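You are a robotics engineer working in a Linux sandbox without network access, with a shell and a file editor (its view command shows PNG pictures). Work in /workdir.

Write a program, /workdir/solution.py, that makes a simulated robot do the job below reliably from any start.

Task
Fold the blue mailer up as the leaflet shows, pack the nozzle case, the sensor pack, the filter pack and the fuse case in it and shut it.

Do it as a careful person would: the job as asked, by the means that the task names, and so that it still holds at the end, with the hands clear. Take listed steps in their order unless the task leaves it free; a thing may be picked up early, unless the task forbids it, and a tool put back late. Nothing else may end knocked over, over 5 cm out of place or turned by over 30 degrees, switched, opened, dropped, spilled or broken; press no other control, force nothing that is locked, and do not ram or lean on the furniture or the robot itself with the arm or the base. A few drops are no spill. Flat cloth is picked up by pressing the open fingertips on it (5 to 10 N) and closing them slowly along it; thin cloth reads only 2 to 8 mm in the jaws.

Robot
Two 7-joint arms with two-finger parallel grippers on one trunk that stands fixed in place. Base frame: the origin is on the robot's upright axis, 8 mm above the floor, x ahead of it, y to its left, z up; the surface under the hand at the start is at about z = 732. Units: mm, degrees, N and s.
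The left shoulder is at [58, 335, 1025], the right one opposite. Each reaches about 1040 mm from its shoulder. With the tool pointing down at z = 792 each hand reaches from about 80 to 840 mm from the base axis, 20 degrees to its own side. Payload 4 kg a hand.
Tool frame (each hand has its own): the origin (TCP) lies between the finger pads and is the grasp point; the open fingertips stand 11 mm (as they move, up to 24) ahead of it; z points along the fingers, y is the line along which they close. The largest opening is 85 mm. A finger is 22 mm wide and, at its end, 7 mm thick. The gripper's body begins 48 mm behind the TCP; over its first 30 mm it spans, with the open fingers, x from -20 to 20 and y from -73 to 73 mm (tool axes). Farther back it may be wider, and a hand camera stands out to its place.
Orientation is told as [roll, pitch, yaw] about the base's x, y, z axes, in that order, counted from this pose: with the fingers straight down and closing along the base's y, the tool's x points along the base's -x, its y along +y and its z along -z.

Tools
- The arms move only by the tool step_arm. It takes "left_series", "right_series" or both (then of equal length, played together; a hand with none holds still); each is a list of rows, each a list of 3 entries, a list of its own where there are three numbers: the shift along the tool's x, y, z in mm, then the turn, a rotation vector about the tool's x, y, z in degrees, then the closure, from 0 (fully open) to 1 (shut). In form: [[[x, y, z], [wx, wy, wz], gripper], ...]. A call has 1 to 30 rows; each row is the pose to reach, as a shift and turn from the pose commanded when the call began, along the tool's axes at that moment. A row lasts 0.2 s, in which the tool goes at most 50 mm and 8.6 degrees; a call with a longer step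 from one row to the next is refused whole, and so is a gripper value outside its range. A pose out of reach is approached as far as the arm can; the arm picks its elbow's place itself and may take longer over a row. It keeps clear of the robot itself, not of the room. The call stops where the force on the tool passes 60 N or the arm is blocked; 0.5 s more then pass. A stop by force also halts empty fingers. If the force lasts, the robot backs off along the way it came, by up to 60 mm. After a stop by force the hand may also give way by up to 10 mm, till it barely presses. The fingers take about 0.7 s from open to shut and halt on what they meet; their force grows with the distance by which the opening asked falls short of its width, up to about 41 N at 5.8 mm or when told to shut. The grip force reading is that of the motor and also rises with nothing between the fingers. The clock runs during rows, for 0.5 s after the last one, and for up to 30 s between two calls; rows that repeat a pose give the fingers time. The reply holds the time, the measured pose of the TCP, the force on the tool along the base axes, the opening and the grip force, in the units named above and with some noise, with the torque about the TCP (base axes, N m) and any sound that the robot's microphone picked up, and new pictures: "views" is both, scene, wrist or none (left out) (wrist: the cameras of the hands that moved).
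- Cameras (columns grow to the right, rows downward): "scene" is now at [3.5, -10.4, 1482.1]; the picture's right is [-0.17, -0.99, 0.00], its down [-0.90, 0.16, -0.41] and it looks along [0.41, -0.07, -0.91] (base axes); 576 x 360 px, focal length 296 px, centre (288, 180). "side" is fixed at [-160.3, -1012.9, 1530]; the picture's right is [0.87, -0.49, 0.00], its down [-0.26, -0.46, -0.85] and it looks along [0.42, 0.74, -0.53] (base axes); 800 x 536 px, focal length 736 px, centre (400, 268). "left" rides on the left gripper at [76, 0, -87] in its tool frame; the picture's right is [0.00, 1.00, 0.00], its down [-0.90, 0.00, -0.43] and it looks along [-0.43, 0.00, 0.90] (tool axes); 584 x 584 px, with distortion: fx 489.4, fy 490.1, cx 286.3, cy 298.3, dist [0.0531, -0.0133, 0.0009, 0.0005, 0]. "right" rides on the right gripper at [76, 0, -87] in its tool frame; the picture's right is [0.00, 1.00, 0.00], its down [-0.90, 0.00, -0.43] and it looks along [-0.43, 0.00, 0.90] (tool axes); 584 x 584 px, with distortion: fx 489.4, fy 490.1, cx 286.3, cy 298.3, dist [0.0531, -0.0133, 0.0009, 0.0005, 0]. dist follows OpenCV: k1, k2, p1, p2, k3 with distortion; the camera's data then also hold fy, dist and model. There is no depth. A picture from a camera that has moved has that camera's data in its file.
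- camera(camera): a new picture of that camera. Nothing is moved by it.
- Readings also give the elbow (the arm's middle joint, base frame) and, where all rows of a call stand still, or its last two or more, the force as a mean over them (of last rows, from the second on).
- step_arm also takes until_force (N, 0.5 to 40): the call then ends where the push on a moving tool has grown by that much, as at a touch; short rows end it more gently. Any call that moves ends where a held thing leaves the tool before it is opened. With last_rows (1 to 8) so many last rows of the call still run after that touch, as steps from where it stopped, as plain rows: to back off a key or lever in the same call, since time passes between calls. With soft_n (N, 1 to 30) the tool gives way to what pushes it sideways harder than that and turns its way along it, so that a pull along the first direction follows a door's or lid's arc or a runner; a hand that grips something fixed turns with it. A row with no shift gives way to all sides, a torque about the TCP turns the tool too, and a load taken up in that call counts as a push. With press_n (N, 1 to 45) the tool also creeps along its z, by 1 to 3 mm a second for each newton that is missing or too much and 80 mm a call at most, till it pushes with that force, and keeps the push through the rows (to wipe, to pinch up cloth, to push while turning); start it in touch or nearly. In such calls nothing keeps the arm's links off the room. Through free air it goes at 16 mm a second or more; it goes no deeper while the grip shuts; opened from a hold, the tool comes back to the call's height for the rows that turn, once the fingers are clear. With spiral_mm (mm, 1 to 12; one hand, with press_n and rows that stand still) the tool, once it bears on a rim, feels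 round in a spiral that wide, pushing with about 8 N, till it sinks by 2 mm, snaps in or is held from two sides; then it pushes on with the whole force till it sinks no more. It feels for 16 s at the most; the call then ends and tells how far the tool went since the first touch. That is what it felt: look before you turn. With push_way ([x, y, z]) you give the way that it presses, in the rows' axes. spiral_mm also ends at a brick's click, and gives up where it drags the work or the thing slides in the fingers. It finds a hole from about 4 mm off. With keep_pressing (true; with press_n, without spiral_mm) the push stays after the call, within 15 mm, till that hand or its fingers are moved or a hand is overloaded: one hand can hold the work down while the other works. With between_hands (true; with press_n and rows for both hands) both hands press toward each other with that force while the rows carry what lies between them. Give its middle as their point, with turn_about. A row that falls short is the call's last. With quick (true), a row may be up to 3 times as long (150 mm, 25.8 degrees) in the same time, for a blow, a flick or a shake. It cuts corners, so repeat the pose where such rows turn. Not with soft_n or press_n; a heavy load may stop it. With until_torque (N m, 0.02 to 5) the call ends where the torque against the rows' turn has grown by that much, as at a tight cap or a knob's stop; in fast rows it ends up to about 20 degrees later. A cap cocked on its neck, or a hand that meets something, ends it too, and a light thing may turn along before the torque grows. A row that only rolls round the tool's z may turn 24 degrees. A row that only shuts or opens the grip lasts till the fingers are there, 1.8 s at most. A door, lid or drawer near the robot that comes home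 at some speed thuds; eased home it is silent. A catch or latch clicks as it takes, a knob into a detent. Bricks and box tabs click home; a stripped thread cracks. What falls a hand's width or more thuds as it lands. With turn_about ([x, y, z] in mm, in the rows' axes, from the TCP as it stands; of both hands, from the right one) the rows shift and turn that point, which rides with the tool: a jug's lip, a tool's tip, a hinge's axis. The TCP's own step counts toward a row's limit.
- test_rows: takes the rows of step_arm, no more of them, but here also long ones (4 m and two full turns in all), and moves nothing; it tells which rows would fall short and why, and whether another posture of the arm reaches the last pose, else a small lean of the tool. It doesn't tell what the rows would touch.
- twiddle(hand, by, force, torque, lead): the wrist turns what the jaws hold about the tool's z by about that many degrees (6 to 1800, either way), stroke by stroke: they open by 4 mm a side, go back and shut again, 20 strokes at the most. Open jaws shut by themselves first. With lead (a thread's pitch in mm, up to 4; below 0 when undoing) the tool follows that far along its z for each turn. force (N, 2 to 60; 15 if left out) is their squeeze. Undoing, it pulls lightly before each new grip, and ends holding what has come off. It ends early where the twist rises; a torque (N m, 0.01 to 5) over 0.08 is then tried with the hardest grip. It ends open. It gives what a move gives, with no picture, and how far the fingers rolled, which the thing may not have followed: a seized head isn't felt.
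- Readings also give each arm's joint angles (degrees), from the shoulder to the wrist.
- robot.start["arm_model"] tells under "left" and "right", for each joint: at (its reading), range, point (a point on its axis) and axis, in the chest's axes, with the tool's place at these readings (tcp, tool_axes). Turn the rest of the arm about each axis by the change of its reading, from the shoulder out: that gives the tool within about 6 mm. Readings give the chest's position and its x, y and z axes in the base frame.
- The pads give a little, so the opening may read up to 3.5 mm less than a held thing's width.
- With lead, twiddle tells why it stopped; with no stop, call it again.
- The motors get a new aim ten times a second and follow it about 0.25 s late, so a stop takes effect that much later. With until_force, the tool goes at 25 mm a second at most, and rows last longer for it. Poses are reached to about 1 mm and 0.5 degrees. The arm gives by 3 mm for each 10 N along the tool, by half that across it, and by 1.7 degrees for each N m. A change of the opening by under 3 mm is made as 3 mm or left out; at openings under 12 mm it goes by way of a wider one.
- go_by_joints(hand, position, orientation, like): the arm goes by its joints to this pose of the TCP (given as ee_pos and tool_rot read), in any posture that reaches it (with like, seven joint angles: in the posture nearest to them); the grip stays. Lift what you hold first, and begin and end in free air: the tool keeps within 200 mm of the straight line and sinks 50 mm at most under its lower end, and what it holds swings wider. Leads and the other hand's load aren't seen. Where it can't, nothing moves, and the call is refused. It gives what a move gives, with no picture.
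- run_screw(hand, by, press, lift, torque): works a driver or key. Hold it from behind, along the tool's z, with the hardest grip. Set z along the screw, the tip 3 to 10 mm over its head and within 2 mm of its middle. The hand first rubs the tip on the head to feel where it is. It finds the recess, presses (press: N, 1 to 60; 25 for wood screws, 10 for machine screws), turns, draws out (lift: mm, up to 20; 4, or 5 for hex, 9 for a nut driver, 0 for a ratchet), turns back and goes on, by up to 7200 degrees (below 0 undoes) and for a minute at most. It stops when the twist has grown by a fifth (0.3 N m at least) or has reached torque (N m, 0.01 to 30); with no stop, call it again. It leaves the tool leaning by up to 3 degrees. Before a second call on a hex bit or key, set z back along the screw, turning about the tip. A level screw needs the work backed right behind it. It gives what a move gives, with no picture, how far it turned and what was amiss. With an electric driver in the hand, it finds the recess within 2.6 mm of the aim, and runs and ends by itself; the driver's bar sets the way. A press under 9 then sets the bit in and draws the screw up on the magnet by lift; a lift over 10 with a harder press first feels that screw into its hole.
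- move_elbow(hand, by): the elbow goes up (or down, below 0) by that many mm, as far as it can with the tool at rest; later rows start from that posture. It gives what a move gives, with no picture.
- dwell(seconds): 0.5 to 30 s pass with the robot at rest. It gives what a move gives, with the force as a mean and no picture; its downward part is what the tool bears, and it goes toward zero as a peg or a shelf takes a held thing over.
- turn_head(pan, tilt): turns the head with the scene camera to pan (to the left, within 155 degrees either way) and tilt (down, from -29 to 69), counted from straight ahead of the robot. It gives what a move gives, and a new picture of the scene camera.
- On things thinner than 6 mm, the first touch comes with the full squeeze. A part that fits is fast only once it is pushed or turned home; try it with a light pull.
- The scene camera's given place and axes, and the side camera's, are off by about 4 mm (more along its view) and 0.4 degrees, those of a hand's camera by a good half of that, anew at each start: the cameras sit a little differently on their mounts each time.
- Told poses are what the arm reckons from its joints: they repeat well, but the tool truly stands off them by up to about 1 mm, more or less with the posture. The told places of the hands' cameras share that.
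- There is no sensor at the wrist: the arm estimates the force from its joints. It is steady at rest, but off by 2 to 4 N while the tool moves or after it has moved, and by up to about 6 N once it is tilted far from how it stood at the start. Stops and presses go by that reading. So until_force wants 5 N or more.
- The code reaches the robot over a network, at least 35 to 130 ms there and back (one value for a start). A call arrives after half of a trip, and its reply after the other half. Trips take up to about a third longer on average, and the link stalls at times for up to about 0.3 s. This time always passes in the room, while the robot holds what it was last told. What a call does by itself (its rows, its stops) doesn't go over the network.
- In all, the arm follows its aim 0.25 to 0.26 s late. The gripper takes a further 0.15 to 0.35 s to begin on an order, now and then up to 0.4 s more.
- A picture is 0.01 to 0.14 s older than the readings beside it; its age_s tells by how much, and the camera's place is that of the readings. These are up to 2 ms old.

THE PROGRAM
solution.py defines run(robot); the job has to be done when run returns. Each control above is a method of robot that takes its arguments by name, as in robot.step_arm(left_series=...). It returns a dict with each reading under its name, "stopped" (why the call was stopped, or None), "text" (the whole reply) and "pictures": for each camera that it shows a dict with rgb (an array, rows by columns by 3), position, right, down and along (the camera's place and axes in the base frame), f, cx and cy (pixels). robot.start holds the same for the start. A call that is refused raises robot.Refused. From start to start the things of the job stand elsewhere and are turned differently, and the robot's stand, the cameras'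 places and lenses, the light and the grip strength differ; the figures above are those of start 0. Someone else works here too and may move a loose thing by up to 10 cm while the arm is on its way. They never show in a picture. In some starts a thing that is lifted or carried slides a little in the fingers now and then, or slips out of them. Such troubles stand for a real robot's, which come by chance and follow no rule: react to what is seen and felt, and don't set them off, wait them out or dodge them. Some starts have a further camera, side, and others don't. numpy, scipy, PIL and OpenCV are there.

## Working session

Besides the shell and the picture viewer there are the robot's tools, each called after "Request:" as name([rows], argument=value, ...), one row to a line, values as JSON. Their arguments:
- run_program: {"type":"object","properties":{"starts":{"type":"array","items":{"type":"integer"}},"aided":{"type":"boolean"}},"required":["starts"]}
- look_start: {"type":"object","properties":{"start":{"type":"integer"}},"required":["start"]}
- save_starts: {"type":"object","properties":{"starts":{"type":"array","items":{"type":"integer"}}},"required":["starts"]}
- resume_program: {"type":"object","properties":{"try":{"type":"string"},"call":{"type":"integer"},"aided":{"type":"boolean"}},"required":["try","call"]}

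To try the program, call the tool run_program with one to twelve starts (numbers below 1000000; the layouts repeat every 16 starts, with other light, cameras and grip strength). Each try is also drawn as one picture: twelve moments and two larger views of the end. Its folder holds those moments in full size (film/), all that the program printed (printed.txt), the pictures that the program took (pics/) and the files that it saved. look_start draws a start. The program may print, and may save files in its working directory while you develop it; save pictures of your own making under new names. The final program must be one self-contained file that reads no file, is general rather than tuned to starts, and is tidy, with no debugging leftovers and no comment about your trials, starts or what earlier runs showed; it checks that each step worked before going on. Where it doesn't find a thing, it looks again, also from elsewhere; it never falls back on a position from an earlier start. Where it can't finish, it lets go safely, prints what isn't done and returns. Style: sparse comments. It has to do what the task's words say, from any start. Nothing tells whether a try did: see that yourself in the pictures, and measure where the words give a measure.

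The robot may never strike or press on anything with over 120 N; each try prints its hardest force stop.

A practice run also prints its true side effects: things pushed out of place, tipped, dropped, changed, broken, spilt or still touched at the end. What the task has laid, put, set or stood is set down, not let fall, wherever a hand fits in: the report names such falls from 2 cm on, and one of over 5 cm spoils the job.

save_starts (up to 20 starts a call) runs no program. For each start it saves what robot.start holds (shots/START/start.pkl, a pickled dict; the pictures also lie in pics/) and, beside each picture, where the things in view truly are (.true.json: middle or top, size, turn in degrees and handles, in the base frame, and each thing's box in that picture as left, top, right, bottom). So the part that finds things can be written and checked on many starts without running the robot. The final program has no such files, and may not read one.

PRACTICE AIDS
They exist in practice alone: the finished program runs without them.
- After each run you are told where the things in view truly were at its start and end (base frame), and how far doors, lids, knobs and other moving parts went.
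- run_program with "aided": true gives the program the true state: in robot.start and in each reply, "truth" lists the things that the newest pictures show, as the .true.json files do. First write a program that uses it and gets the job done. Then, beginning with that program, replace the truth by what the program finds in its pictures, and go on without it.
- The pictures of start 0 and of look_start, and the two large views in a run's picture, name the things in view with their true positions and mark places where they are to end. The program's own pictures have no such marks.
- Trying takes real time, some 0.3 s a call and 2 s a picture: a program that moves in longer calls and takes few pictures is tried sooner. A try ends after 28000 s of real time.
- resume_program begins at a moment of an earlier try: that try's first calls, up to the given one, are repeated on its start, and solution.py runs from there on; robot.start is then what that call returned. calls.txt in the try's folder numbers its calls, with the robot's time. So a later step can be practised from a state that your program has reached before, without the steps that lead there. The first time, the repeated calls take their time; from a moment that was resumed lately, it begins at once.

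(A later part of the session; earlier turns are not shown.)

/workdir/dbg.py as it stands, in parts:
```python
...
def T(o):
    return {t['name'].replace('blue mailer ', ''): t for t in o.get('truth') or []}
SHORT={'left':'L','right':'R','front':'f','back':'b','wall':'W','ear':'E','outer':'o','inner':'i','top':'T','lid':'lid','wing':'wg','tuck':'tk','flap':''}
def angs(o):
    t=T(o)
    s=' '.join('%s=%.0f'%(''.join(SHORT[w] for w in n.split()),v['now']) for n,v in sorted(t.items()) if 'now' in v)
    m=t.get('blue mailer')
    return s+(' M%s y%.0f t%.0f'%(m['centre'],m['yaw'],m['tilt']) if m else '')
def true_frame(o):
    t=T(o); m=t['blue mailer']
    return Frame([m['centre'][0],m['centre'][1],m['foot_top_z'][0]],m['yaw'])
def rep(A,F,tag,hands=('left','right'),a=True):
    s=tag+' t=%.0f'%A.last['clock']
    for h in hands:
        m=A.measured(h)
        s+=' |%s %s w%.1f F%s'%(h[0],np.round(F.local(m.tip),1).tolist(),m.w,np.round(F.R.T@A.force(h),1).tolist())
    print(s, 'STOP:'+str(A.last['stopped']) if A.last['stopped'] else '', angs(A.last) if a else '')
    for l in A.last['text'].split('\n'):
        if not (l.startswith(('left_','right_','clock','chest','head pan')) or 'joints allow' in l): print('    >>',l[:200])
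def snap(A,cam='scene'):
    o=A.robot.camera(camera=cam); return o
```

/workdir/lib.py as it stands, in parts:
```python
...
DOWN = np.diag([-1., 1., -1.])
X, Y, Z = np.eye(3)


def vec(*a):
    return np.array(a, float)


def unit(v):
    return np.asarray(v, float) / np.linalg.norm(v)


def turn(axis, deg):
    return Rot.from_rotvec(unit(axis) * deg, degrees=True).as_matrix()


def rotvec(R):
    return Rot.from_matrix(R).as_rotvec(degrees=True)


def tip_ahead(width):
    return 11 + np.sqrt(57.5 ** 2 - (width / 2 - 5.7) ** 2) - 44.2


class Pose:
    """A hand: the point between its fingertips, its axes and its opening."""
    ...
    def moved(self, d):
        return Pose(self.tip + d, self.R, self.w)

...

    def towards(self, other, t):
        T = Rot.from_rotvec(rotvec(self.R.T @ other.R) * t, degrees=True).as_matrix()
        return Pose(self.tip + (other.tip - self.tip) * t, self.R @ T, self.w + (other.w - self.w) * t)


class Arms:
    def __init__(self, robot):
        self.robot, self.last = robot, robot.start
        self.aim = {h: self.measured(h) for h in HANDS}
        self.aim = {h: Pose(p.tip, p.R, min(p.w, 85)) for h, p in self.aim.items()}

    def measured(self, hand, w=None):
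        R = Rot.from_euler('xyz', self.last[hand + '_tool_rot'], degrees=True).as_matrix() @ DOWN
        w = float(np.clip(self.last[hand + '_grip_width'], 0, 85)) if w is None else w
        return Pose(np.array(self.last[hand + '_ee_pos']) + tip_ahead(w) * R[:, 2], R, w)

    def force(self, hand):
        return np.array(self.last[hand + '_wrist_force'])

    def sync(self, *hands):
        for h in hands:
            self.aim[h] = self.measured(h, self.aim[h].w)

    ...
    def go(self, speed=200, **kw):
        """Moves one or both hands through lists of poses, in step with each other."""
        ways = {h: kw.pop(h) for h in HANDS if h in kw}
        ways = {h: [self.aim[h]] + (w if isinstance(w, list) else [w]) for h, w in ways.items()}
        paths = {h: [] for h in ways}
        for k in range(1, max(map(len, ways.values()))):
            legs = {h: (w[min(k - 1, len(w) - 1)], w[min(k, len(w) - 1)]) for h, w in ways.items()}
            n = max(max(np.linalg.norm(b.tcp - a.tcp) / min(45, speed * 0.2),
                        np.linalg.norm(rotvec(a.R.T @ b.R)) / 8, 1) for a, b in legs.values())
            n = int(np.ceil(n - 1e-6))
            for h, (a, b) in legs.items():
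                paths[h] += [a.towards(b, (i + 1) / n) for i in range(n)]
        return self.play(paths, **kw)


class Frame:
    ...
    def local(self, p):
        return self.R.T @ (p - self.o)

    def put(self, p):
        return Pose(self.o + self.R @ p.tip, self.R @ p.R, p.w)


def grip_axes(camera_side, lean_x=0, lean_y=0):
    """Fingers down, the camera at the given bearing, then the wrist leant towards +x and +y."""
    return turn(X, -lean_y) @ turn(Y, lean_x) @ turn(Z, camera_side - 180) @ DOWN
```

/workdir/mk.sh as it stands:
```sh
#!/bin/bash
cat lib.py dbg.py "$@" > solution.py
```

```bash
cd /workdir; head -18 runs/004_start11/printed.txt | cut -c1-150
```

```text
[450. -12. 732.] -85.0
over t=2 |l [-59.2, -0.7, 100.5] w0.0 F[0.6, 0.7, -2.1] |r [150.3, -161.1, 100.7] w0.0 F[-0.9, -0.4, 1.0]  bW=-0 fW=0 LbE=0 LfE=-0 LiW=0 LoW=-0 LWT=0 
w70 t=4 |r [149.7, -159.2, 99.6] w69.9 F[-0.4, 0.2, 0.5]  
w60 t=5 |r [149.8, -159.3, 99.0] w60.0 F[0.4, -0.1, 1.4]  
w40 t=6 |r [149.2, -159.0, 99.4] w39.9 F[0.1, 0.6, 0.6]  
w20 t=8 |r [149.1, -159.1, 99.8] w20.1 F[0.1, -0.5, 0.5]  
w10 t=9 |r [149.2, -159.1, 99.6] w9.6 F[0.0, -0.6, 0.6]  
w5 t=12 |r [149.1, -159.2, 99.7] w5.1 F[0.1, -0.5, 0.5]  
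w0 t=14 |r [149.2, -159.1, 99.9] w0.0 F[0.0, -0.6, 0.6]  
a t=15 |r [149.7, -139.6, 14.5] w0.0 F[-0.4, -1.4, 1.5]  
a t=16 |r [59.9, -79.2, 13.9] w0.0 F[-0.2, -0.7, 0.7]  
touch card t=19 |r [60.1, -79.1, 2.3] w0.0 F[0.2, -0.8, 2.4] STOP:stopped in row 9 (right hand): the force on the tool changed by as much as was asked
    >> stopped in row 9 (right hand): the force on the tool changed by as much as was asked; the commanded pose now lies on the row's line, as far alo
a t=19 |r [60.1, -80.4, 14.5] w0.0 F[-0.7, -0.5, 0.5]  
a t=20 |r [169.9, -90.8, 14.9] w0.0 F[-0.2, -0.6, 1.4]  
touch table t=23 |r [169.4, -90.1, -0.6] w0.0 F[0.4, -0.7, 2.4] STOP:stopped in row 10 (right hand): the force on the tool changed by as much as was a
    >> stopped in row 10 (right hand): the force on the tool changed by as much as was asked; the commanded pose now lies on the row's line, as far al
a t=24 |r [170.9, -90.2, 15.1] w0.0 F[-0.0, -0.3, 0.9]  
```

View /workdir/runs/004_start11/film.png

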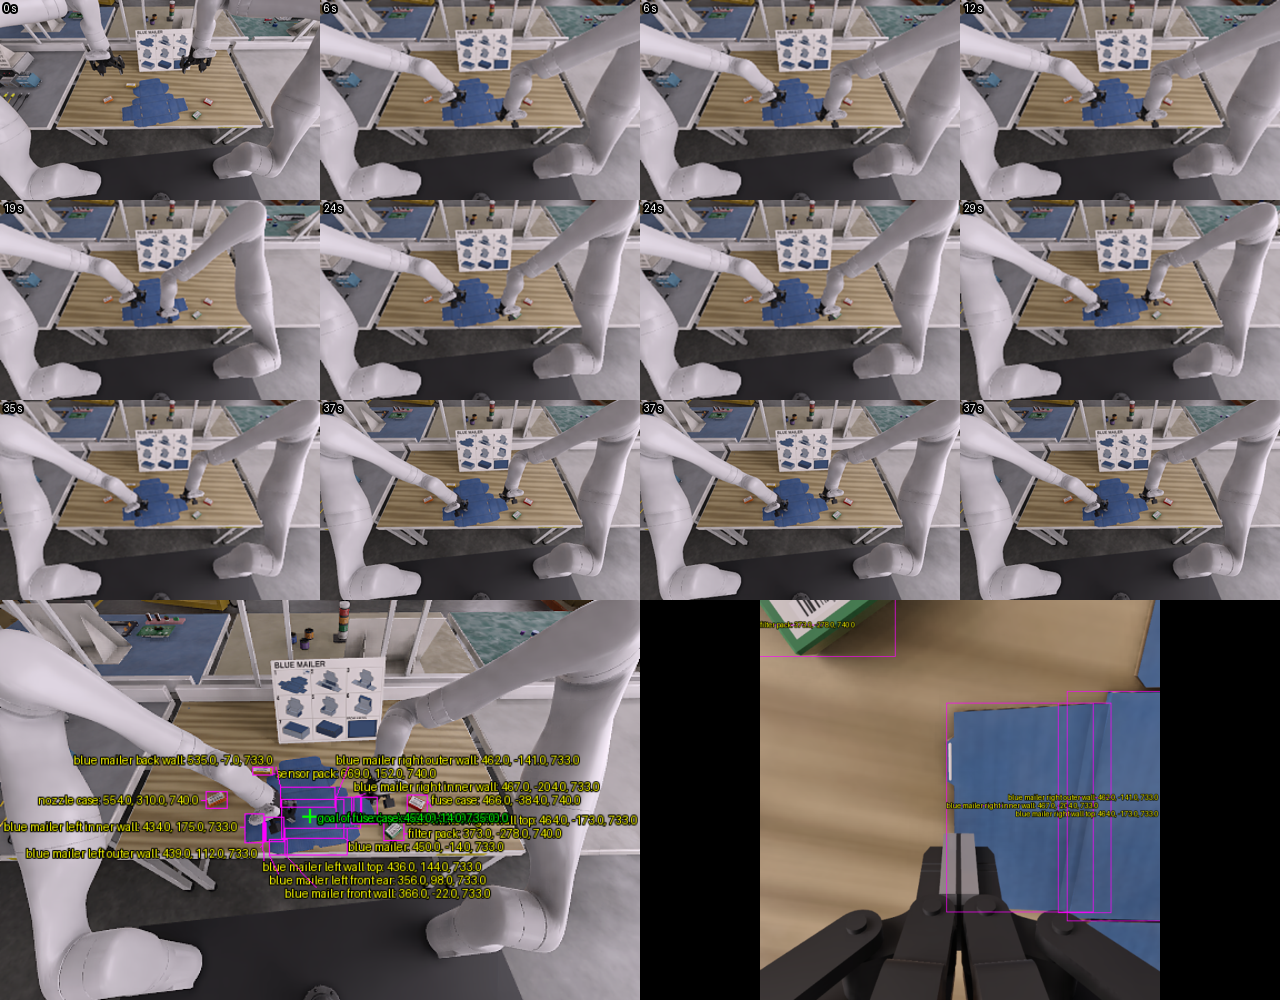

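```bash
cd /workdir; python3 - <<'E'
s=open('dbg.py').read()
s=s.replace("'STOP:'+str(A.last['stopped']) if","'STOP:'+str(A.last['stopped'])[8:50] if").replace("or 'joints allow' in l)","or 'joints allow' in l or l.startswith('stopped'))")
s+='''
def look_pose(cam_pos,target,right,w=85):
    a=unit(np.array(target,float)-cam_pos)
    r=np.array(right,float);r=unit(r-a*(a@r))
    C=np.array([r,np.cross(a,r),a]).T
    Ct=np.array([[0,1,0],[-0.9026,0,-0.4305],[-0.4305,0,0.9026]]).T
    R=Rot.from_matrix(C@Ct.T).as_matrix()
    return Pose(np.array(cam_pos)-R@vec(76,0,-87)+tip_ahead(w)*R[:,2],R,w)
'''
open('dbg.py','w').write(s)
E
cat > e1.py <<'E'
def run(robot):
    A=Arms(robot); F=true_frame(robot.start); P=lambda x,y,z,R,w=0:F.put(Pose([x,y,z],R,w))
    # portrait of the right hand by the left camera
    tgt=vec(480,-60,900)
    A.go(left=look_pose(tgt+vec(0,230,30),tgt+vec(0,0,30),[1,0,0]).moved(vec(0,0,0)) if 0 else A.aim['left'])
    RL=grip_axes(270,-25,0); RR=grip_axes(270,0,0)
    A.go(left=P(-60,0,100,RL),right=P(200,0,100,RR,60))
    A.sync('left','right')
    A.go(left=P(-60,0,5,RL))
    A.go(left=[P(-60,0,5,RL)]*8,press_n=12,keep_pressing=True); rep(A,F,'press',['left'],0)
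    for lean,zz,uf in ((12,0.5,5),(20,0.5,5),(6,0.5,5)):
        RR=grip_axes(270,lean,0)
        w=60
        yv=RR[:,1]*np.sign(RR[0,1])
        def Q(x,z): # outer finger's inner tip edge at x, z
            return F.put(Pose(vec(x,0,z)-yv*w/2,RR,w))
        A.go(right=[Q(228,30),Q(228,8)])
        A.go(speed=10,right=Q(228,-8),until_force=5); 
        z0=F.local(A.measured('right').tip+F.R@yv*w/2)[2]; print('lean',lean,'z0',z0)
        A.go(right=Q(228,z0+zz)); rep(A,F,'a',['right'],0)
        A.go(speed=10,right=Q(212,z0+zz),until_force=uf); rep(A,F,'edge',['right'])
        t=F.local(A.aim['right'].tip+F.R@yv*w/2); print(t)
        for k in range(1,5):
            a=np.radians(6*k)
            A.go(speed=20,right=Q(t[0]-1-55*(1-np.cos(a)),t[2]+55*np.sin(a))); rep(A,F,'up',['right'])
        o=snap(A,'right')
        A.go(right=[Q(240,30)]); rep(A,F,'off',['right'])
E
./mk.sh e1.py
```

```text
(no output)
```

Request:
run_program(starts=[11], aided=true)

```text
start 11: the program ran to its end; ended at 38 s after 34 calls; force stops 0; side effects: spares mailer is still touched; picture: runs/005_start11/film.png
truly, at the start (base frame, mm): blue mailer middle [450.0, -12.0, 733.0], turned -85.0 degrees; nozzle case middle [554.0, 310.0, 740.0], turned 117.0 degrees; blue mailer inside top [454.0, -12.0, 735.0], turned -85.0 degrees; sensor pack middle [669.0, 152.0, 740.0], turned 82.0 degrees; filter pack middle [373.0, -278.0, 740.0], turned 125.0 degrees; fuse case middle [466.0, -384.0, 740.0], turned 49.0 degrees; blue mailer right inner wall middle [466.0, -202.0, 733.0], turned to 0.0 degrees (shut 90.0, open 0.0); blue mailer right wall top middle [464.0, -171.0, 733.0], turned to 0.0 degrees (shut 90.0, open 0.0); blue mailer right outer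 wall middle [461.0, -139.0, 733.0], turned to -0.0 degrees (shut 90.0, open 0.0); blue mailer right back ear middle [544.0, -124.0, 733.0], turned to 0.0 degrees (shut 90.0, open 0.0); blue mailer left back ear middle [522.0, 114.0, 733.0], turned to 0.0 degrees (shut 90.0, open 0.0); blue mailer left inner wall middle [433.0, 177.0, 733.0], turned to 0.0 degrees (shut 90.0, open 0.0); blue mailer left wall top middle [436.0, 146.0, 733.0], turned to 0.0 degrees (shut 90.0, open 0.0); blue mailer left outer wall middle [438.0, 114.0, 733.0], turned to -0.0 degrees (shut 90.0, open 0.0); blue mailer right front ear middle [377.0, -139.0, 733.0], turned to -0.0 degrees (shut 90.0, open 0.0); blue mailer left lid wing middle [609.0, 110.0, 733.0], turned to 0.0 degrees (shut 90.0, open 0.0)
truly, at the end (base frame, mm): blue mailer middle [450.0, -14.0, 733.0], turned -85.0 degrees; nozzle case middle [554.0, 310.0, 740.0], turned 117.0 degrees; blue mailer inside top [454.0, -14.0, 735.0], turned -85.0 degrees; sensor pack middle [669.0, 152.0, 740.0], turned 82.0 degrees; filter pack middle [373.0, -278.0, 740.0], turned 125.0 degrees; fuse case middle [466.0, -384.0, 740.0], turned 49.0 degrees; blue mailer right inner wall middle [467.0, -203.0, 733.0], turned to 0.4 degrees (shut 90.0, open 0.0); blue mailer left outer wall middle [439.0, 112.0, 733.0], turned to 0.0 degrees (shut 90.0, open 0.0); blue mailer right wall top middle [464.0, -172.0, 733.0], turned to 0.2 degrees (shut 90.0, open 0.0); blue mailer left wall top middle [436.0, 144.0, 733.0], turned to -0.0 degrees (shut 90.0, open 0.0); blue mailer right outer wall middle [461.0, -141.0, 733.0], turned to -0.0 degrees (shut 90.0, open 0.0); blue mailer left back ear middle [523.0, 113.0, 733.0], turned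 to 0.0 degrees (shut 90.0, open 0.0); blue mailer left front ear middle [357.0, 98.0, 733.0], turned to 0.0 degrees (shut 90.0, open 0.0); blue mailer back wall middle [535.0, -7.0, 733.0], turned to 0.0 degrees (shut 90.0, open 0.0); blue mailer front wall middle [366.0, -21.0, 733.0], turned to 0.0 degrees (shut 90.0, open 0.0); blue mailer left inner wall middle [434.0, 175.0, 733.0], turned to -0.0 degrees (shut 90.0, open 0.0)
truly, parts that move: blue mailer right inner wall turns from 90 (shut) to 0 (open) degrees: 0 at the start, 0 to 6 on the way, 0.4 at the end; blue mailer right wall top turns from 90 (shut) to 0 (open) degrees: 0 at the start, 0 to 6.3 on the way, 0.2 at the end; blue mailer right outer wall turns from 90 (shut) to 0 (open) degrees: -0 at the start, -0 to 4.8 on the way, -0 at the end; blue mailer right back ear turns from 90 (shut) to 0 (open) degrees: 0 at the start, 0 to 0 on the way, 0 at the end; blue mailer left back ear turns from 90 (shut) to 0 (open) degrees: 0 at the start, 0 to 0 on the way, 0 at the end; blue mailer left inner wall turns from 90 (shut) to 0 (open) degrees: 0 at the start, 0 to 0 on the way, -0 at the end; blue mailer left wall top turns from 90 (shut) to 0 (open) degrees: 0 at the start, 0 to 0 on the way, -0 at the end; blue mailer left outer wall turns from 90 (shut) to 0 (open) degrees: -0 at the start, -0 to -0 on the way, 0 at the end
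W=0 LbE=0 LfE=0 LoW=0 LWT=-0 RfE=0 RiW=-0 RoW=0 RWT=-0 M[450.0, -14.0, 733.0] y-85 t0
up t=16 |r [181.4, -0.4, 28.9] w60.0 F[-0.3, -0.9, 0.7]  bW=0 fW=0 LbE=0 LfE=0 LoW=0 LWT=-0 RfE=0 RiW=-0 RoW=0 RWT=-0 M[450.0, -14.0, 733.0] y-85 t0
off t=17 |r [212.0, -0.3, 33.9] w60.0 F[0.2, 0.1, 1.5]  bW=0 fW=0 LbE=0 LfE=0 LiW=-0 LoW=0 LWT=-0 RiW=-0 RoW=0 RWT=-0 M[450.0, -14.0, 733.0] y-85 t0
lean 20 z0 1.4127323171368287
a t=21 |r [199.2, -0.0, 11.8] w60.0 F[0.9, -1.3, 1.7]  
edge t=23 |r [189.2, 0.5, 13.1] w60.0 F[0.7, -0.9, 3.6] STOP:in row 7 (right hand): the force on the to bW=0 fW=0 LbE=0 LfE=0 LoW=0 LWT=-0 RbE=0 RiW=-0 RoW=0 RWT=-0 M[450.0, -14.0, 733.0] y-85 t0
[217.43676792   0.47779122   2.85579646]
up t=24 |r [188.4, 0.2, 17.4] w60.0 F[0.8, -0.7, 0.8]  bW=0 fW=0 LbE=0 LfE=0 LoW=0 LWT=-0 RbE=0 RiW=-0 RoW=0 RWT=-0 M[450.0, -14.0, 733.0] y-85 t0
up t=25 |r [187.3, 0.0, 23.4] w60.0 F[0.4, -0.5, 0.8]  bW=0 fW=0 LbE=0 LfE=0 LoW=0 LWT=-0 RfE=0 RiW=-0 RoW=0 RWT=-0 M[450.0, -14.0, 733.0] y-85 t0
up t=26 |r [185.6, 0.5, 28.9] w60.0 F[0.9, -0.4, 0.5]  bW=0 fW=0 LbE=0 LfE=0 LoW=0 LWT=-0 RbE=0 RiW=-0 RoW=0 RWT=-0 M[450.0, -14.0, 733.0] y-85 t0
up t=27 |r [183.4, 0.4, 33.9] w60.0 F[0.4, -0.0, 0.1]  bW=0 fW=0 LbE=0 LfE=0 LoW=0 LWT=-0 RbE=0 RiW=-0 RoW=0 RWT=-0 M[450.0, -14.0, 733.0] y-85 t0
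off t=28 |r [212.0, -0.3, 39.0] w60.0 F[0.0, -0.8, 1.6]  bW=0 fW=0 LbE=0 LfE=0 LiW=-0 LoW=0 LWT=-0 RiW=-0 RoW=0 RWT=-0 M[450.0, -14.0, 733.0] y-85 t0
lean 6 z0 -0.04520099943067634
a t=31 |r [198.4, 0.5, 3.2] w60.0 F[-0.5, -0.2, 0.2]  
edge t=33 |r [189.8, 0.3, 3.9] w60.3 F[2.0, -0.9, 1.1] STOP:in row 7 (right hand): the force on the to bW=-0 LbE=0 LfE=0 LoW=0 LWT=-0 RbE=0 RfE=0 RiW=0 RoW=0 RWT=-0 M[450.0, -14.0, 733.0] y-85 t0
[219.61355279   0.29201342   0.654799  ]
up t=34 |r [189.5, 0.0, 8.8] w60.3 F[2.6, 0.3, 0.8]  bW=0 LbE=0 LfE=0 LoW=0 LWT=-0 RbE=0 RfE=0 RiW=1 RoW=2 RWT=1 M[450.0, -14.0, 733.0] y-85 t0
up t=35 |r [188.7, -0.0, 14.7] w60.9 F[3.9, -1.3, 0.8]  bW=-0 fW=0 LbE=0 LfE=0 LoW=0 LWT=-0 RbE=0 RiW=3 RoW=3 RWT=3 M[450.0, -14.0, 733.0] y-85 t0
up t=36 |r [187.7, 0.1, 20.6] w60.9 F[3.4, 0.0, 0.6]  bW=-0 fW=0 LbE=0 LfE=0 LoW=0 LWT=-0 RbE=0 RiW=4 RoW=4 RWT=4 M[450.0, -14.0, 733.0] y-85 t0
up t=37 |r [186.1, -0.0, 25.6] w60.9 F[3.8, -0.4, 1.4]  bW=0 fW=0 LbE=0 LfE=0 LoW=0 LWT=-0 RbE=0 RiW=6 RoW=5 RWT=6 M[450.0, -14.0, 733.0] y-85 t0
off t=38 |r [209.8, -0.2, 33.0] w60.0 F[-0.9, -0.7, 1.3]  bW=0 fW=0 LbE=0 LfE=0 LiW=-0 LoW=0 LWT=-0 RiW=0 RoW=-0 RWT=0 M[450.0, -14.0, 733.0] y-85 t0
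```

```bash
cd /workdir; cat > e1.py <<'E'
def run(robot):
    A=Arms(robot); F=true_frame(robot.start); P=lambda x,y,z,R,w=0:F.put(Pose([x,y,z],R,w))
    RL=grip_axes(270,-30,0); RR=grip_axes(0,0,-3)
    w=85
    yv=RR[:,1]*np.sign(-RR[1,1])
    def Q(y,z,x=50): return F.put(Pose(vec(x,y,z)-yv*w/2,RR,w))
    A.go(left=P(-70,30,100,RL),right=Q(-122,100))
    A.sync('left','right')
    A.go(left=P(-70,30,8,RL))
    A.go(left=[P(-70,30,8,RL)]*8,press_n=15,keep_pressing=True,push_way=(A.aim['left'].R.T@-Z).tolist()); rep(A,F,'press',['left'],1)
    A.go(right=[Q(-122,8)])
    A.go(speed=10,right=Q(-122,-8),until_force=5); 
    z0=F.local(A.measured('right').tip+F.R@yv*w/2)[2]; print('z0',z0)
    A.go(right=Q(-122,z0+.6)); rep(A,F,'a',['right'],0)
    A.go(speed=10,right=Q(-106,z0+.6),until_force=5); rep(A,F,'edge',['right'])
    t=F.local(A.aim['right'].tip+F.R@yv*w/2); print(t)
    L=57
    def edge(a,sink=0):
        a=np.radians(a); return Q(t[1]+1+L*(1-np.cos(a))-1.5*np.sin(a),t[2]+L*np.sin(a)-sink)
    for k in range(0,60,15):
        A.go(speed=30,right=[edge(k+5),edge(k+10),edge(k+15)]); rep(A,F,'up%d'%(k+15),['right'])
    def face(a,r=42):
        if a<=90: a=np.radians(a); return Q(-56.5-57*np.cos(a)-1.5,38)
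        a=np.radians(a); return Q(-56.5-r*np.cos(a)-1.5*np.sin(a),1.5+r*np.sin(a)-1.5*np.cos(a))
    for top in (60,90,110,130,150,165):
        if top>60: A.go(speed=60,right=[face(a) for a in range(60,top+1,5)])
        rep(A,F,'top%d'%top,['right'])
        if top>60: A.go(speed=60,right=[face(a) for a in range(top,59,-5)])
        A.go(speed=60,right=Q(-122,15 if top==60 else 30)); rep(A,F,'rel',['right'])
        A.last=robot.dwell(seconds=5); rep(A,F,'rel5',[])
        if top==60:
            A.go(speed=30,right=[Q(-112,20),edge(30,4),edge(45,4),edge(60,4)])
    A.last=robot.dwell(seconds=30); rep(A,F,'rel35',[])
    o=snap(A,'side')
E
./mk.sh e1.py
```

```text
(no output)
```

Request:
run_program(starts=[11], aided=true)

```text
start 11: the program ran to its end; ended at 129 s after 36 calls; force stops 0; side effects: spares mailer is still touched; picture: runs/006_start11/film.png
truly, at the start (base frame, mm): blue mailer middle [450.0, -12.0, 733.0], turned -85.0 degrees; nozzle case middle [554.0, 310.0, 740.0], turned 117.0 degrees; blue mailer inside top [454.0, -12.0, 735.0], turned -85.0 degrees; sensor pack middle [669.0, 152.0, 740.0], turned 82.0 degrees; filter pack middle [373.0, -278.0, 740.0], turned 125.0 degrees; fuse case middle [466.0, -384.0, 740.0], turned 49.0 degrees; blue mailer right inner wall middle [466.0, -202.0, 733.0], turned to 0.0 degrees (shut 90.0, open 0.0); blue mailer right wall top middle [464.0, -171.0, 733.0], turned to 0.0 degrees (shut 90.0, open 0.0); blue mailer right outer wall middle [461.0, -139.0, 733.0], turned to -0.0 degrees (shut 90.0, open 0.0); blue mailer right back ear middle [544.0, -124.0, 733.0], turned to 0.0 degrees (shut 90.0, open 0.0); blue mailer left back ear middle [522.0, 114.0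, 733.0], turned to 0.0 degrees (shut 90.0, open 0.0); blue mailer left inner wall middle [433.0, 177.0, 733.0], turned to 0.0 degrees (shut 90.0, open 0.0); blue mailer left wall top middle [436.0, 146.0, 733.0], turned to 0.0 degrees (shut 90.0, open 0.0); blue mailer left outer wall middle [438.0, 114.0, 733.0], turned to -0.0 degrees (shut 90.0, open 0.0); blue mailer right front ear middle [377.0, -139.0, 733.0], turned to -0.0 degrees (shut 90.0, open 0.0); blue mailer left lid wing middle [609.0, 110.0, 733.0], turned to 0.0 degrees (shut 90.0, open 0.0)
truly, at the end (base frame, mm): blue mailer middle [450.0, -13.0, 733.0], turned -85.0 degrees; nozzle case middle [554.0, 310.0, 740.0], turned 117.0 degrees; blue mailer inside top [454.0, -12.0, 735.0], turned -85.0 degrees; sensor pack middle [669.0, 152.0, 740.0], turned 82.0 degrees; filter pack middle [373.0, -278.0, 740.0], turned 125.0 degrees; fuse case middle [466.0, -384.0, 740.0], turned 49.0 degrees; blue mailer left outer wall middle [439.0, 114.0, 733.0], turned to 0.0 degrees (shut 90.0, open 0.0); blue mailer left back ear middle [523.0, 114.0, 733.0], turned to 0.0 degrees (shut 90.0, open 0.0); blue mailer front wall middle [366.0, -20.0, 733.0], turned to -0.0 degrees (shut 90.0, open 0.0); blue mailer left wall top middle [437.0, 145.0, 733.0], turned to -0.0 degrees (shut 90.0, open 0.0); blue mailer right front ear middle [377.0, -139.0, 733.0], turned to -0.0 degrees (shut 90.0, open 0.0); blue mailer back wall middle [535.0, -6.0, 733.0], turned to 0.0 degrees (shut 90.0, open 0.0); blue mailer left inner wall middle [434.0, 177.0, 733.0], turned to -0.0 degrees (shut 90.0, open 0.0); blue mailer left front ear middle [357.0, 99.0, 733.0], turned to 0.0 degrees (shut 90.0, open 0.0);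 blue mailer left lid wing middle [610.0, 109.0, 733.0], turned to 0.0 degrees (shut 90.0, open 0.0); blue mailer right outer wall middle [461.0, -139.0, 733.0], turned to -0.0 degrees (shut 90.0, open 0.0)
truly, parts that move: blue mailer right inner wall turns from 90 (shut) to 0 (open) degrees: 0 at the start, 0 to 0 on the way, 0 at the end; blue mailer right wall top turns from 90 (shut) to 0 (open) degrees: 0 at the start, 0 to 0 on the way, -0 at the end; blue mailer right outer wall turns from 90 (shut) to 0 (open) degrees: -0 at the start, -0 to -0 on the way, -0 at the end; blue mailer right back ear turns from 90 (shut) to 0 (open) degrees: 0 at the start, 0 to 0 on the way, 0 at the end; blue mailer left back ear turns from 90 (shut) to 0 (open) degrees: 0 at the start, 0 to 0 on the way, 0 at the end; blue mailer left inner wall turns from 90 (shut) to 0 (open) degrees: 0 at the start, 0 to 0 on the way, -0 at the end; blue mailer left wall top turns from 90 (shut) to 0 (open) degrees: 0 at the start, 0 to 0 on the way, -0 at the end; blue mailer left outer wall turns from 90 (shut) to 0 (open) degrees: -0 at the start, -0 to -0 on the way, 0 at the end
38  bW=0 fW=-0 LbE=0 LfE=0 LiW=-0 LoW=0 LWT=-0 RfE=0 RoW=-0 RWT=-0 M[450.0, -13.0, 733.0] y-85 t0
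top110 t=41 |r [51.4, -11.5, 43.6] w85.0 F[-0.9, -0.5, 1.6]  bW=0 fW=-0 LbE=0 LfE=0 LiW=-0 LoW=0 LWT=-0 RfE=0 RoW=-0 RWT=-0 M[450.0, -13.0, 733.0] y-85 t0
    >> right hand out of reach, approached as far as the arm can: row 12 (row 12: joint 7 at its end (1 is at the shoulder); short by 3.0 mm and 0.0 degrees)
rel t=45 |r [51.4, -90.7, 31.4] w85.0 F[-1.2, 0.7, 0.9]  bW=0 fW=-0 LbE=0 LfE=0 LiW=-0 Llidwg=0 LoW=0 LWT=-0 RfE=0 RoW=-0 M[450.0, -13.0, 733.0] y-85 t0
rel5 t=50  bW=0 fW=-0 LbE=0 LfE=0 LiW=-0 Llidwg=0 LoW=0 LWT=-0 RfE=0 RoW=-0 M[450.0, -13.0, 733.0] y-85 t0
top130 t=54 |r [52.1, -7.6, 39.9] w85.0 F[-0.6, -0.0, 1.5]  bW=0 fW=-0 LbE=0 LfE=0 LiW=-0 LoW=0 LWT=-0 RfE=0 RoW=-0 RWT=-0 M[450.0, -13.0, 733.0] y-85 t0
    >> right hand out of reach, approached as far as the arm can: row 17 (row 17: joint 7 at its end (1 is at the shoulder); short by 5.0 mm and 1.0 degrees)
rel t=59 |r [50.5, -98.4, 35.1] w85.0 F[0.1, -0.1, 0.9]  bW=0 fW=-0 LbE=0 LfE=0 LiW=-0 Llidwg=0 LoW=0 LWT=-0 RfE=0 RoW=-0 M[450.0, -13.0, 733.0] y-85 t0
rel5 t=65  bW=0 fW=-0 LbE=0 LfE=0 LiW=-0 Llidwg=0 LoW=0 LWT=-0 RfE=0 RoW=-0 M[450.0, -13.0, 733.0] y-85 t0
top150 t=70 |r [54.8, -3.9, 37.3] w85.0 F[-0.5, -0.3, 0.9]  bW=0 fW=-0 LbE=0 LiW=-0 LoW=0 LWT=-0 RbE=0 RfE=0 RoW=-0 RWT=-0 M[450.0, -13.0, 733.0] y-85 t0
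    >> right hand out of reach, approached as far as the arm can: row 20 (row 20: joint 7 at its end (1 is at the shoulder); short by 4.0 mm and 1.0 degrees)
rel t=75 |r [51.8, -105.6, 42.3] w85.0 F[-0.7, -0.0, 0.5]  bW=0 fW=-0 LbE=0 LfE=0 LiW=-0 Llidwg=0 LoW=0 LWT=-0 RfE=0 RoW=-0 M[450.0, -13.0, 733.0] y-85 t0
rel5 t=81  bW=0 fW=-0 LbE=0 LfE=0 LiW=-0 Llidwg=0 LoW=0 LWT=-0 RfE=0 RoW=-0 M[450.0, -13.0, 733.0] y-85 t0
top165 t=86 |r [56.1, -2.5, 33.9] w85.0 F[-1.3, -0.7, 1.1]  bW=0 fW=-0 LbE=0 LiW=-0 LoW=0 LWT=-0 RbE=0 RfE=0 RoW=-0 RWT=-0 M[450.0, -13.0, 733.0] y-85 t0
    >> right hand out of reach, approached as far as the arm can: row 24 (row 24: joint 7 at its end (1 is at the shoulder); short by 3.0 mm and 0.0 degrees)
rel t=93 |r [52.1, -108.1, 49.3] w85.0 F[-1.1, 0.5, 0.2]  bW=0 fW=-0 LbE=0 LfE=0 LiW=-0 Llidwg=0 LoW=0 LWT=-0 RfE=0 RoW=-0 M[450.0, -13.0, 733.0] y-85 t0
rel5 t=98  bW=0 fW=-0 LbE=0 LfE=0 LiW=-0 Llidwg=0 LoW=0 LWT=-0 RfE=0 RoW=-0 M[450.0, -13.0, 733.0] y-85 t0
rel35 t=129  bW=0 fW=-0 LbE=0 LfE=0 LiW=-0 Llidwg=0 LoW=0 LWT=-0 RfE=-0 RoW=-0 M[450.0, -13.0, 733.0] y-85 t0
```

```bash
cd /workdir; python3 - <<'E'
s=open('lib.py').read()
a=s.index('    def towards(self'); b=s.index('class Arms')
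s=s[:a]+'''    def angles(self, hand):
        """The lean as a level rotation vector, and the camera's bearing within the wrist's range."""
        z = self.R[:, 2]
        lean = np.cross(-Z, z)
        lean *= np.degrees(np.arccos(np.clip(-z[2], -1, 1))) / max(np.linalg.norm(lean), 1e-9)
        x = Rot.from_rotvec(-lean, degrees=True).apply(self.R[:, 0])
        low = LOWEST_BEARING[hand]
        return np.array([lean[0], lean[1], (np.degrees(np.arctan2(x[1], x[0])) - low) % 360 + low])

    def towards(self, other, t, hand):
        a = self.angles(hand) * (1 - t) + other.angles(hand) * t
        R = Rot.from_rotvec([a[0], a[1], 0], degrees=True).as_matrix() @ turn(Z, a[2] - 180) @ DOWN
        return Pose(self.tip + (other.tip - self.tip) * t, R, self.w + (other.w - self.w) * t)


'''+s[b:]
s=s.replace("X, Y, Z = np.eye(3)","X, Y, Z = np.eye(3)\nLOWEST_BEARING = {'left': -215, 'right': -145}")
s=s.replace('''            n = max(max(np.linalg.norm(b.tcp - a.tcp) / min(45, speed * 0.2),
                        np.linalg.norm(rotvec(a.R.T @ b.R)) / 8, 1) for a, b in legs.values())''','''            n = max(max(np.linalg.norm(b.tcp - a.tcp) / min(42, speed * 0.2),
                        np.linalg.norm(b.angles(h) - a.angles(h)) / 7, 1) for h, (a, b) in legs.items())''')
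s=s.replace("a.towards(b, (i + 1) / n)","a.towards(b, (i + 1) / n, h)")
open('lib.py','w').write(s)
s=open('dbg.py').read()
s=s.replace("def angs(o):","ONLY=None\ndef angs(o):").replace("if 'now' in v)","if 'now' in v and abs(v['now'])>0.6)")
open('dbg.py','w').write(s)
s=open('e1.py').read()
s=s.replace("grip_axes(0,0,-3)","grip_axes(180,0,-3)").replace("seconds=5","seconds=3").replace("seconds=30","seconds=20")
open('e1.py','w').write(s)
E
./mk.sh e1.py
```

```text
(no output)
```

Request:
run_program(starts=[11], aided=true)

```text
start 11: the program ran to its end; ended at 108 s after 36 calls; force stops 0; side effects: spares mailer is still touched; picture: runs/007_start11/film.png
truly, at the start (base frame, mm): blue mailer middle [450.0, -12.0, 733.0], turned -85.0 degrees; nozzle case middle [554.0, 310.0, 740.0], turned 117.0 degrees; blue mailer inside top [454.0, -12.0, 735.0], turned -85.0 degrees; sensor pack middle [669.0, 152.0, 740.0], turned 82.0 degrees; filter pack middle [373.0, -278.0, 740.0], turned 125.0 degrees; fuse case middle [466.0, -384.0, 740.0], turned 49.0 degrees; blue mailer right inner wall middle [466.0, -202.0, 733.0], turned to 0.0 degrees (shut 90.0, open 0.0); blue mailer right wall top middle [464.0, -171.0, 733.0], turned to 0.0 degrees (shut 90.0, open 0.0); blue mailer right outer wall middle [461.0, -139.0, 733.0], turned to -0.0 degrees (shut 90.0, open 0.0); blue mailer right back ear middle [544.0, -124.0, 733.0], turned to 0.0 degrees (shut 90.0, open 0.0); blue mailer left back ear middle [522.0, 114.0, 733.0], turned to 0.0 degrees (shut 90.0, open 0.0); blue mailer left inner wall middle [433.0, 177.0, 733.0], turned to 0.0 degrees (shut 90.0, open 0.0); blue mailer left wall top middle [436.0, 146.0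, 733.0], turned to 0.0 degrees (shut 90.0, open 0.0); blue mailer left outer wall middle [438.0, 114.0, 733.0], turned to -0.0 degrees (shut 90.0, open 0.0); blue mailer right front ear middle [377.0, -139.0, 733.0], turned to -0.0 degrees (shut 90.0, open 0.0); blue mailer left lid wing middle [609.0, 110.0, 733.0], turned to 0.0 degrees (shut 90.0, open 0.0)
truly, at the end (base frame, mm): blue mailer middle [450.0, -13.0, 733.0], turned -85.0 degrees; nozzle case middle [554.0, 310.0, 740.0], turned 117.0 degrees; blue mailer inside top [454.0, -13.0, 735.0], turned -85.0 degrees; sensor pack middle [669.0, 152.0, 740.0], turned 82.0 degrees; filter pack middle [373.0, -278.0, 740.0], turned 125.0 degrees; fuse case middle [466.0, -384.0, 740.0], turned 49.0 degrees; blue mailer left outer wall middle [439.0, 114.0, 733.0], turned to 0.0 degrees (shut 90.0, open 0.0); blue mailer front wall middle [366.0, -20.0, 733.0], turned to -0.0 degrees (shut 90.0, open 0.0); blue mailer left back ear middle [523.0, 114.0, 733.0], turned to 0.0 degrees (shut 90.0, open 0.0); blue mailer right front ear middle [378.0, -140.0, 733.0], turned to -0.0 degrees (shut 90.0, open 0.0); blue mailer left wall top middle [437.0, 145.0, 733.0], turned to -0.0 degrees (shut 90.0, open 0.0); blue mailer back wall middle [535.0, -5.0, 733.0], turned to 0.0 degrees (shut 90.0, open 0.0); blue mailer left inner wall middle [434.0, 177.0, 733.0], turned to -0.0 degrees (shut 90.0, open 0.0); blue mailer right outer wall middle [462.0, -139.0, 733.0], turned to -0.0 degrees (shut 90.0, open 0.0); blue mailer left front ear middle [357.0, 99.0, 733.0], turned to 0.0 degrees (shut 90.0, open 0.0); blue mailer left lid wing middle [610.0, 109.0, 733.0], turned to 0.0 degrees (shut 90.0, open 0.0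)
truly, parts that move: blue mailer right inner wall turns from 90 (shut) to 0 (open) degrees: 0 at the start, 0 to 0 on the way, 0 at the end; blue mailer right wall top turns from 90 (shut) to 0 (open) degrees: 0 at the start, 0 to 0 on the way, -0 at the end; blue mailer right outer wall turns from 90 (shut) to 0 (open) degrees: -0 at the start, -0 to -0 on the way, -0 at the end; blue mailer right back ear turns from 90 (shut) to 0 (open) degrees: 0 at the start, 0 to 0 on the way, 0 at the end; blue mailer left back ear turns from 90 (shut) to 0 (open) degrees: 0 at the start, 0 to 0 on the way, 0 at the end; blue mailer left inner wall turns from 90 (shut) to 0 (open) degrees: 0 at the start, 0 to 0 on the way, -0 at the end; blue mailer left wall top turns from 90 (shut) to 0 (open) degrees: 0 at the start, 0 to 0 on the way, -0 at the end; blue mailer left outer wall turns from 90 (shut) to 0 (open) degrees: -0 at the start, -0 to -0 on the way, 0 at the end
press t=7 |l [-70.2, 29.7, 3.1] w0.0 F[-2.5, 1.7, 13.9]   M[450.0, -12.0, 733.0] y-85 t0
z0 -0.18976574004068422
a t=11 |r [49.3, -80.4, 2.3] w85.0 F[-0.7, -0.4, 1.2]  
edge t=13 |r [50.3, -70.7, 2.3] w85.0 F[-0.5, -1.0, 1.6] STOP:in row 7 (right hand): the force on the to  M[450.0, -12.0, 733.0] y-85 t0
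[ 5.02983229e+01 -1.13120397e+02  1.09231167e-01]
up15 t=14 |r [49.7, -67.5, 17.6] w85.0 F[0.1, 0.5, -0.5]   M[450.0, -12.0, 733.0] y-85 t0
up30 t=15 |r [49.7, -62.5, 31.2] w85.0 F[-0.7, -0.5, 0.5]   M[450.0, -12.0, 733.0] y-85 t0
up45 t=16 |r [49.8, -53.6, 42.8] w85.0 F[-0.3, -1.1, 0.7]   M[450.0, -12.0, 733.0] y-85 t0
up60 t=17 |r [49.9, -42.3, 52.2] w85.0 F[-0.9, -1.1, 0.3]   M[450.0, -13.0, 733.0] y-85 t0
top60 t=17 |r [49.9, -42.3, 52.2] w85.0 F[-0.9, -1.1, 0.3]   M[450.0, -13.0, 733.0] y-85 t0
rel t=19 |r [49.8, -79.6, 17.2] w85.0 F[-1.0, 0.5, 1.4]   M[450.0, -13.0, 733.0] y-85 t0
rel5 t=23   M[450.0, -13.0, 733.0] y-85 t0
top90 t=27 |r [49.7, -15.3, 40.2] w85.0 F[-0.5, -0.8, 0.2]   M[450.0, -13.0, 733.0] y-85 t0
rel t=30 |r [50.4, -79.2, 31.9] w85.0 F[-0.2, 0.3, 1.0]   M[450.0, -13.0, 733.0] y-85 t0
rel5 t=34   M[450.0, -13.0, 733.0] y-85 t0
top110 t=37 |r [50.2, -0.3, 43.6] w85.0 F[-0.2, -0.2, 1.3]   M[450.0, -13.0, 733.0] y-85 t0
rel t=42 |r [49.6, -79.4, 32.7] w85.0 F[-0.2, 0.0, 1.4]   M[450.0, -13.0, 733.0] y-85 t0
rel5 t=45   M[450.0, -13.0, 733.0] y-85 t0
top130 t=49 |r [49.9, 12.0, 36.6] w85.0 F[-0.2, -0.7, 1.1]   M[450.0, -13.0, 733.0] y-85 t0
rel t=54 |r [49.9, -79.2, 33.0] w85.0 F[-0.7, 0.2, 0.7]   M[450.0, -13.0, 733.0] y-85 t0
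rel5 t=58   M[450.0, -13.0, 733.0] y-85 t0
top150 t=63 |r [50.5, 21.5, 26.3] w85.0 F[0.0, -0.6, 1.6]   M[450.0, -13.0, 733.0] y-85 t0
rel t=69 |r [49.9, -79.4, 33.0] w85.0 F[-0.9, 0.5, 2.0]   M[450.0, -13.0, 733.0] y-85 t0
rel5 t=72   M[450.0, -13.0, 733.0] y-85 t0
top165 t=78 |r [50.7, 26.0, 15.9] w85.0 F[0.1, -1.2, 0.8]   M[450.0, -13.0, 733.0] y-85 t0
rel t=84 |r [49.9, -79.3, 32.9] w85.0 F[-0.1, 0.7, 1.3]   M[450.0, -13.0, 733.0] y-85 t0
rel5 t=88   M[450.0, -13.0, 733.0] y-85 t0
rel35 t=108   M[450.0, -13.0, 733.0] y-85 t0
```

```bash
cd /workdir; python3 - <<'E'
s=open('e1.py').read()
s=s.replace("    L=57\n","    L=57\n    A.go(speed=10,right=[Q(t[1]+2.5,z0+.6)]*2); rep(A,F,'preload',['right'])\n").replace("t[1]+1+L*(1-np.cos(a))-1.5*np.sin(a),t[2]+","t[1]+2.5+L*(1-np.cos(a))-1.5*np.sin(a),z0+.6+")
s=s.replace("    for top in","    if T(A.last)['front wall']['now']<20: snap(A,'right'); return\n    for top in")
open('e1.py','w').write(s)
E
./mk.sh e1.py
```

```text
(no output)
```

Request:
run_program(starts=[11], aided=true)

```text
start 11: the program ran to its end; ended at 19 s after 13 calls; force stops 0; side effects: spares mailer is still touched; picture: runs/008_start11/film.png
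truly, at the start (base frame, mm): blue mailer middle [450.0, -12.0, 733.0], turned -85.0 degrees; nozzle case middle [554.0, 310.0, 740.0], turned 117.0 degrees; blue mailer inside top [454.0, -12.0, 735.0], turned -85.0 degrees; sensor pack middle [669.0, 152.0, 740.0], turned 82.0 degrees; filter pack middle [373.0, -278.0, 740.0], turned 125.0 degrees; fuse case middle [466.0, -384.0, 740.0], turned 49.0 degrees; blue mailer right inner wall middle [466.0, -202.0, 733.0], turned to 0.0 degrees (shut 90.0, open 0.0); blue mailer right wall top middle [464.0, -171.0, 733.0], turned to 0.0 degrees (shut 90.0, open 0.0); blue mailer right outer wall middle [461.0, -139.0, 733.0], turned to -0.0 degrees (shut 90.0, open 0.0); blue mailer right back ear middle [544.0, -124.0, 733.0], turned to 0.0 degrees (shut 90.0, open 0.0); blue mailer left back ear middle [522.0, 114.0, 733.0], turned to 0.0 degrees (shut 90.0, open 0.0); blue mailer left inner wall middle [433.0, 177.0, 733.0], turned to 0.0 degrees (shut 90.0, open 0.0); blue mailer left wall top middle [436.0, 146.0, 733.0], turned to 0.0 degrees (shut 90.0, open 0.0); blue mailer left outer wall middle [438.0, 114.0, 733.0], turned to -0.0 degrees (shut 90.0, open 0.0); blue mailer right front ear middle [377.0, -139.0, 733.0], turned to -0.0 degrees (shut 90.0, open 0.0); blue mailer left lid wing middle [609.0, 110.0, 733.0], turned to 0.0 degrees (shut 90.0, open 0.0)
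truly, at the end (base frame, mm): blue mailer middle [450.0, -12.0, 733.0], turned -85.0 degrees; nozzle case middle [554.0, 310.0, 740.0], turned 117.0 degrees; blue mailer inside top [454.0, -12.0, 735.0], turned -85.0 degrees; sensor pack middle [669.0, 152.0, 740.0], turned 82.0 degrees; filter pack middle [373.0, -278.0, 740.0], turned 125.0 degrees; fuse case middle [466.0, -384.0, 740.0], turned 49.0 degrees; blue mailer left outer wall middle [439.0, 114.0, 733.0], turned to 0.0 degrees (shut 90.0, open 0.0); blue mailer left back ear middle [523.0, 114.0, 733.0], turned to 0.0 degrees (shut 90.0, open 0.0); blue mailer left wall top middle [436.0, 146.0, 733.0], turned to -0.0 degrees (shut 90.0, open 0.0); blue mailer front wall middle [365.0, -20.0, 733.0], turned to -0.0 degrees (shut 90.0, open 0.0); blue mailer right front ear middle [377.0, -139.0, 733.0], turned to 0.0 degrees (shut 90.0, open 0.0); blue mailer back wall middle [535.0, -5.0, 733.0], turned to 0.0 degrees (shut 90.0, open 0.0); blue mailer right outer wall middle [461.0, -139.0, 733.0], turned to 0.0 degrees (shut 90.0, open 0.0); blue mailer left inner wall middle [433.0, 177.0, 733.0], turned to -0.0 degrees (shut 90.0, open 0.0); blue mailer left front ear middle [356.0, 100.0, 733.0], turned to 0.0 degrees (shut 90.0, open 0.0); blue mailer right wall top middle [464.0, -171.0, 733.0], turned to -0.0 degrees (shut 90.0, open 0.0)
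truly, parts that move: blue mailer right inner wall turns from 90 (shut) to 0 (open) degrees: 0 at the start, 0 to 0 on the way, 0 at the end; blue mailer right wall top turns from 90 (shut) to 0 (open) degrees: 0 at the start, 0 to 0 on the way, -0 at the end; blue mailer right outer wall turns from 90 (shut) to 0 (open) degrees: -0 at the start, -0 to -0 on the way, 0 at the end; blue mailer right back ear turns from 90 (shut) to 0 (open) degrees: 0 at the start, 0 to 0 on the way, 0 at the end; blue mailer left back ear turns from 90 (shut) to 0 (open) degrees: 0 at the start, 0 to 0 on the way, 0 at the end; blue mailer left inner wall turns from 90 (shut) to 0 (open) degrees: 0 at the start, 0 to 0 on the way, -0 at the end; blue mailer left wall top turns from 90 (shut) to 0 (open) degrees: 0 at the start, 0 to 0 on the way, -0 at the end; blue mailer left outer wall turns from 90 (shut) to 0 (open) degrees: -0 at the start, -0 to -0 on the way, 0 at the end
press t=7 |l [-70.4, 29.7, 3.0] w0.0 F[-1.4, 1.3, 15.5]   M[450.0, -12.0, 733.0] y-85 t0
z0 -0.19076883313437062
a t=11 |r [50.0, -79.4, 2.1] w85.0 F[-0.3, -0.5, 0.2]  
edge t=13 |r [49.3, -70.1, 3.6] w85.0 F[-0.5, -0.2, 4.3] STOP:in row 7 (right hand): the force on the to  M[450.0, -12.0, 733.0] y-85 t0
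[  49.32857221 -112.55434808    1.40822807]
preload t=14 |r [49.6, -68.9, 3.8] w85.0 F[-2.2, -3.6, 7.6]   M[450.0, -12.0, 733.0] y-85 t0
up15 t=15 |r [51.1, -66.7, 16.2] w85.0 F[-0.4, -1.1, 0.9]   M[450.0, -12.0, 733.0] y-85 t0
up30 t=16 |r [51.2, -61.5, 29.9] w85.0 F[-0.5, 0.3, 0.1]   M[450.0, -12.0, 733.0] y-85 t0
up45 t=17 |r [50.6, -52.4, 41.8] w85.0 F[-0.6, -0.8, 0.4]   M[450.0, -12.0, 733.0] y-85 t0
up60 t=18 |r [51.1, -41.0, 50.8] w85.0 F[-0.4, -1.5, 1.1]   M[450.0, -12.0, 733.0] y-85 t0
```

```bash
cd /workdir; cat > e1.py <<'E'
def run(robot):
    A=Arms(robot); F=true_frame(robot.start); P=lambda x,y,z,R,w=0:F.put(Pose([x,y,z],R,w))
    RL=grip_axes(270,-30,0)
    A.go(left=P(-70,30,100,RL),right=P(50,-100,100,grip_axes(180),85))
    A.sync('left','right')
    A.go(left=P(-70,30,8,RL))
    A.go(left=[P(-70,30,8,RL)]*8,press_n=15,keep_pressing=True,push_way=(A.aim['left'].R.T@-Z).tolist())
    for name,RR,w,dz,side in (('in3',grip_axes(180,0,-3),80,-0.7,0),('in6',grip_axes(180,0,-6),60,-0.7,0),('corner',grip_axes(180,30,-3),80,-0.7,0),('side0',grip_axes(90,0,0),0,-0.7,11),('side+15',grip_axes(90,0,15),0,-0.7,11),('side-15',grip_axes(90,0,-15),0,-0.7,11),('out+20',grip_axes(180,0,20),0,-0.7,6)):
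        yv=RR[:,1]*np.sign(-RR[1,1]) if w else vec(0,0,0)
        off=-yv*w/2-vec(0,side,0)
        def Q(y,z,x=50): return F.put(Pose(vec(x,y,z)+off,RR,w))
        def me(): return F.local(A.measured('right',w).tip)-off
        A.go(right=[Q(-118,40),Q(-118,10)])
        A.go(speed=10,right=Q(-118,-8),until_force=5); z0=me()[2]
        s='%s z0 %.1f:'%(name,z0)
        for y in np.arange(-115,-108,1.):
            A.go(speed=5,right=[Q(y,z0+dz)]*2); m=me(); f=F.R.T@A.force('right')
            s+=' (%.1f %.1f|%.1f %.1f)'%(m[1],m[2]-z0,f[1],f[2])
            if f[1]<-6.5 or m[2]-z0>1.2: break
        print(s)
        A.go(speed=10,right=[Q(y,z0+4),Q(y+.7,z0+10)]); m=me(); f=F.R.T@A.force('right')
        print('    lift (%.1f %.1f|%.1f %.1f)'%(m[1],m[2]-z0,f[1],f[2]),angs(A.last))
        A.go(right=[Q(-118,z0+10),Q(-118,40)])
E
./mk.sh e1.py
```

```text
(no output)
```

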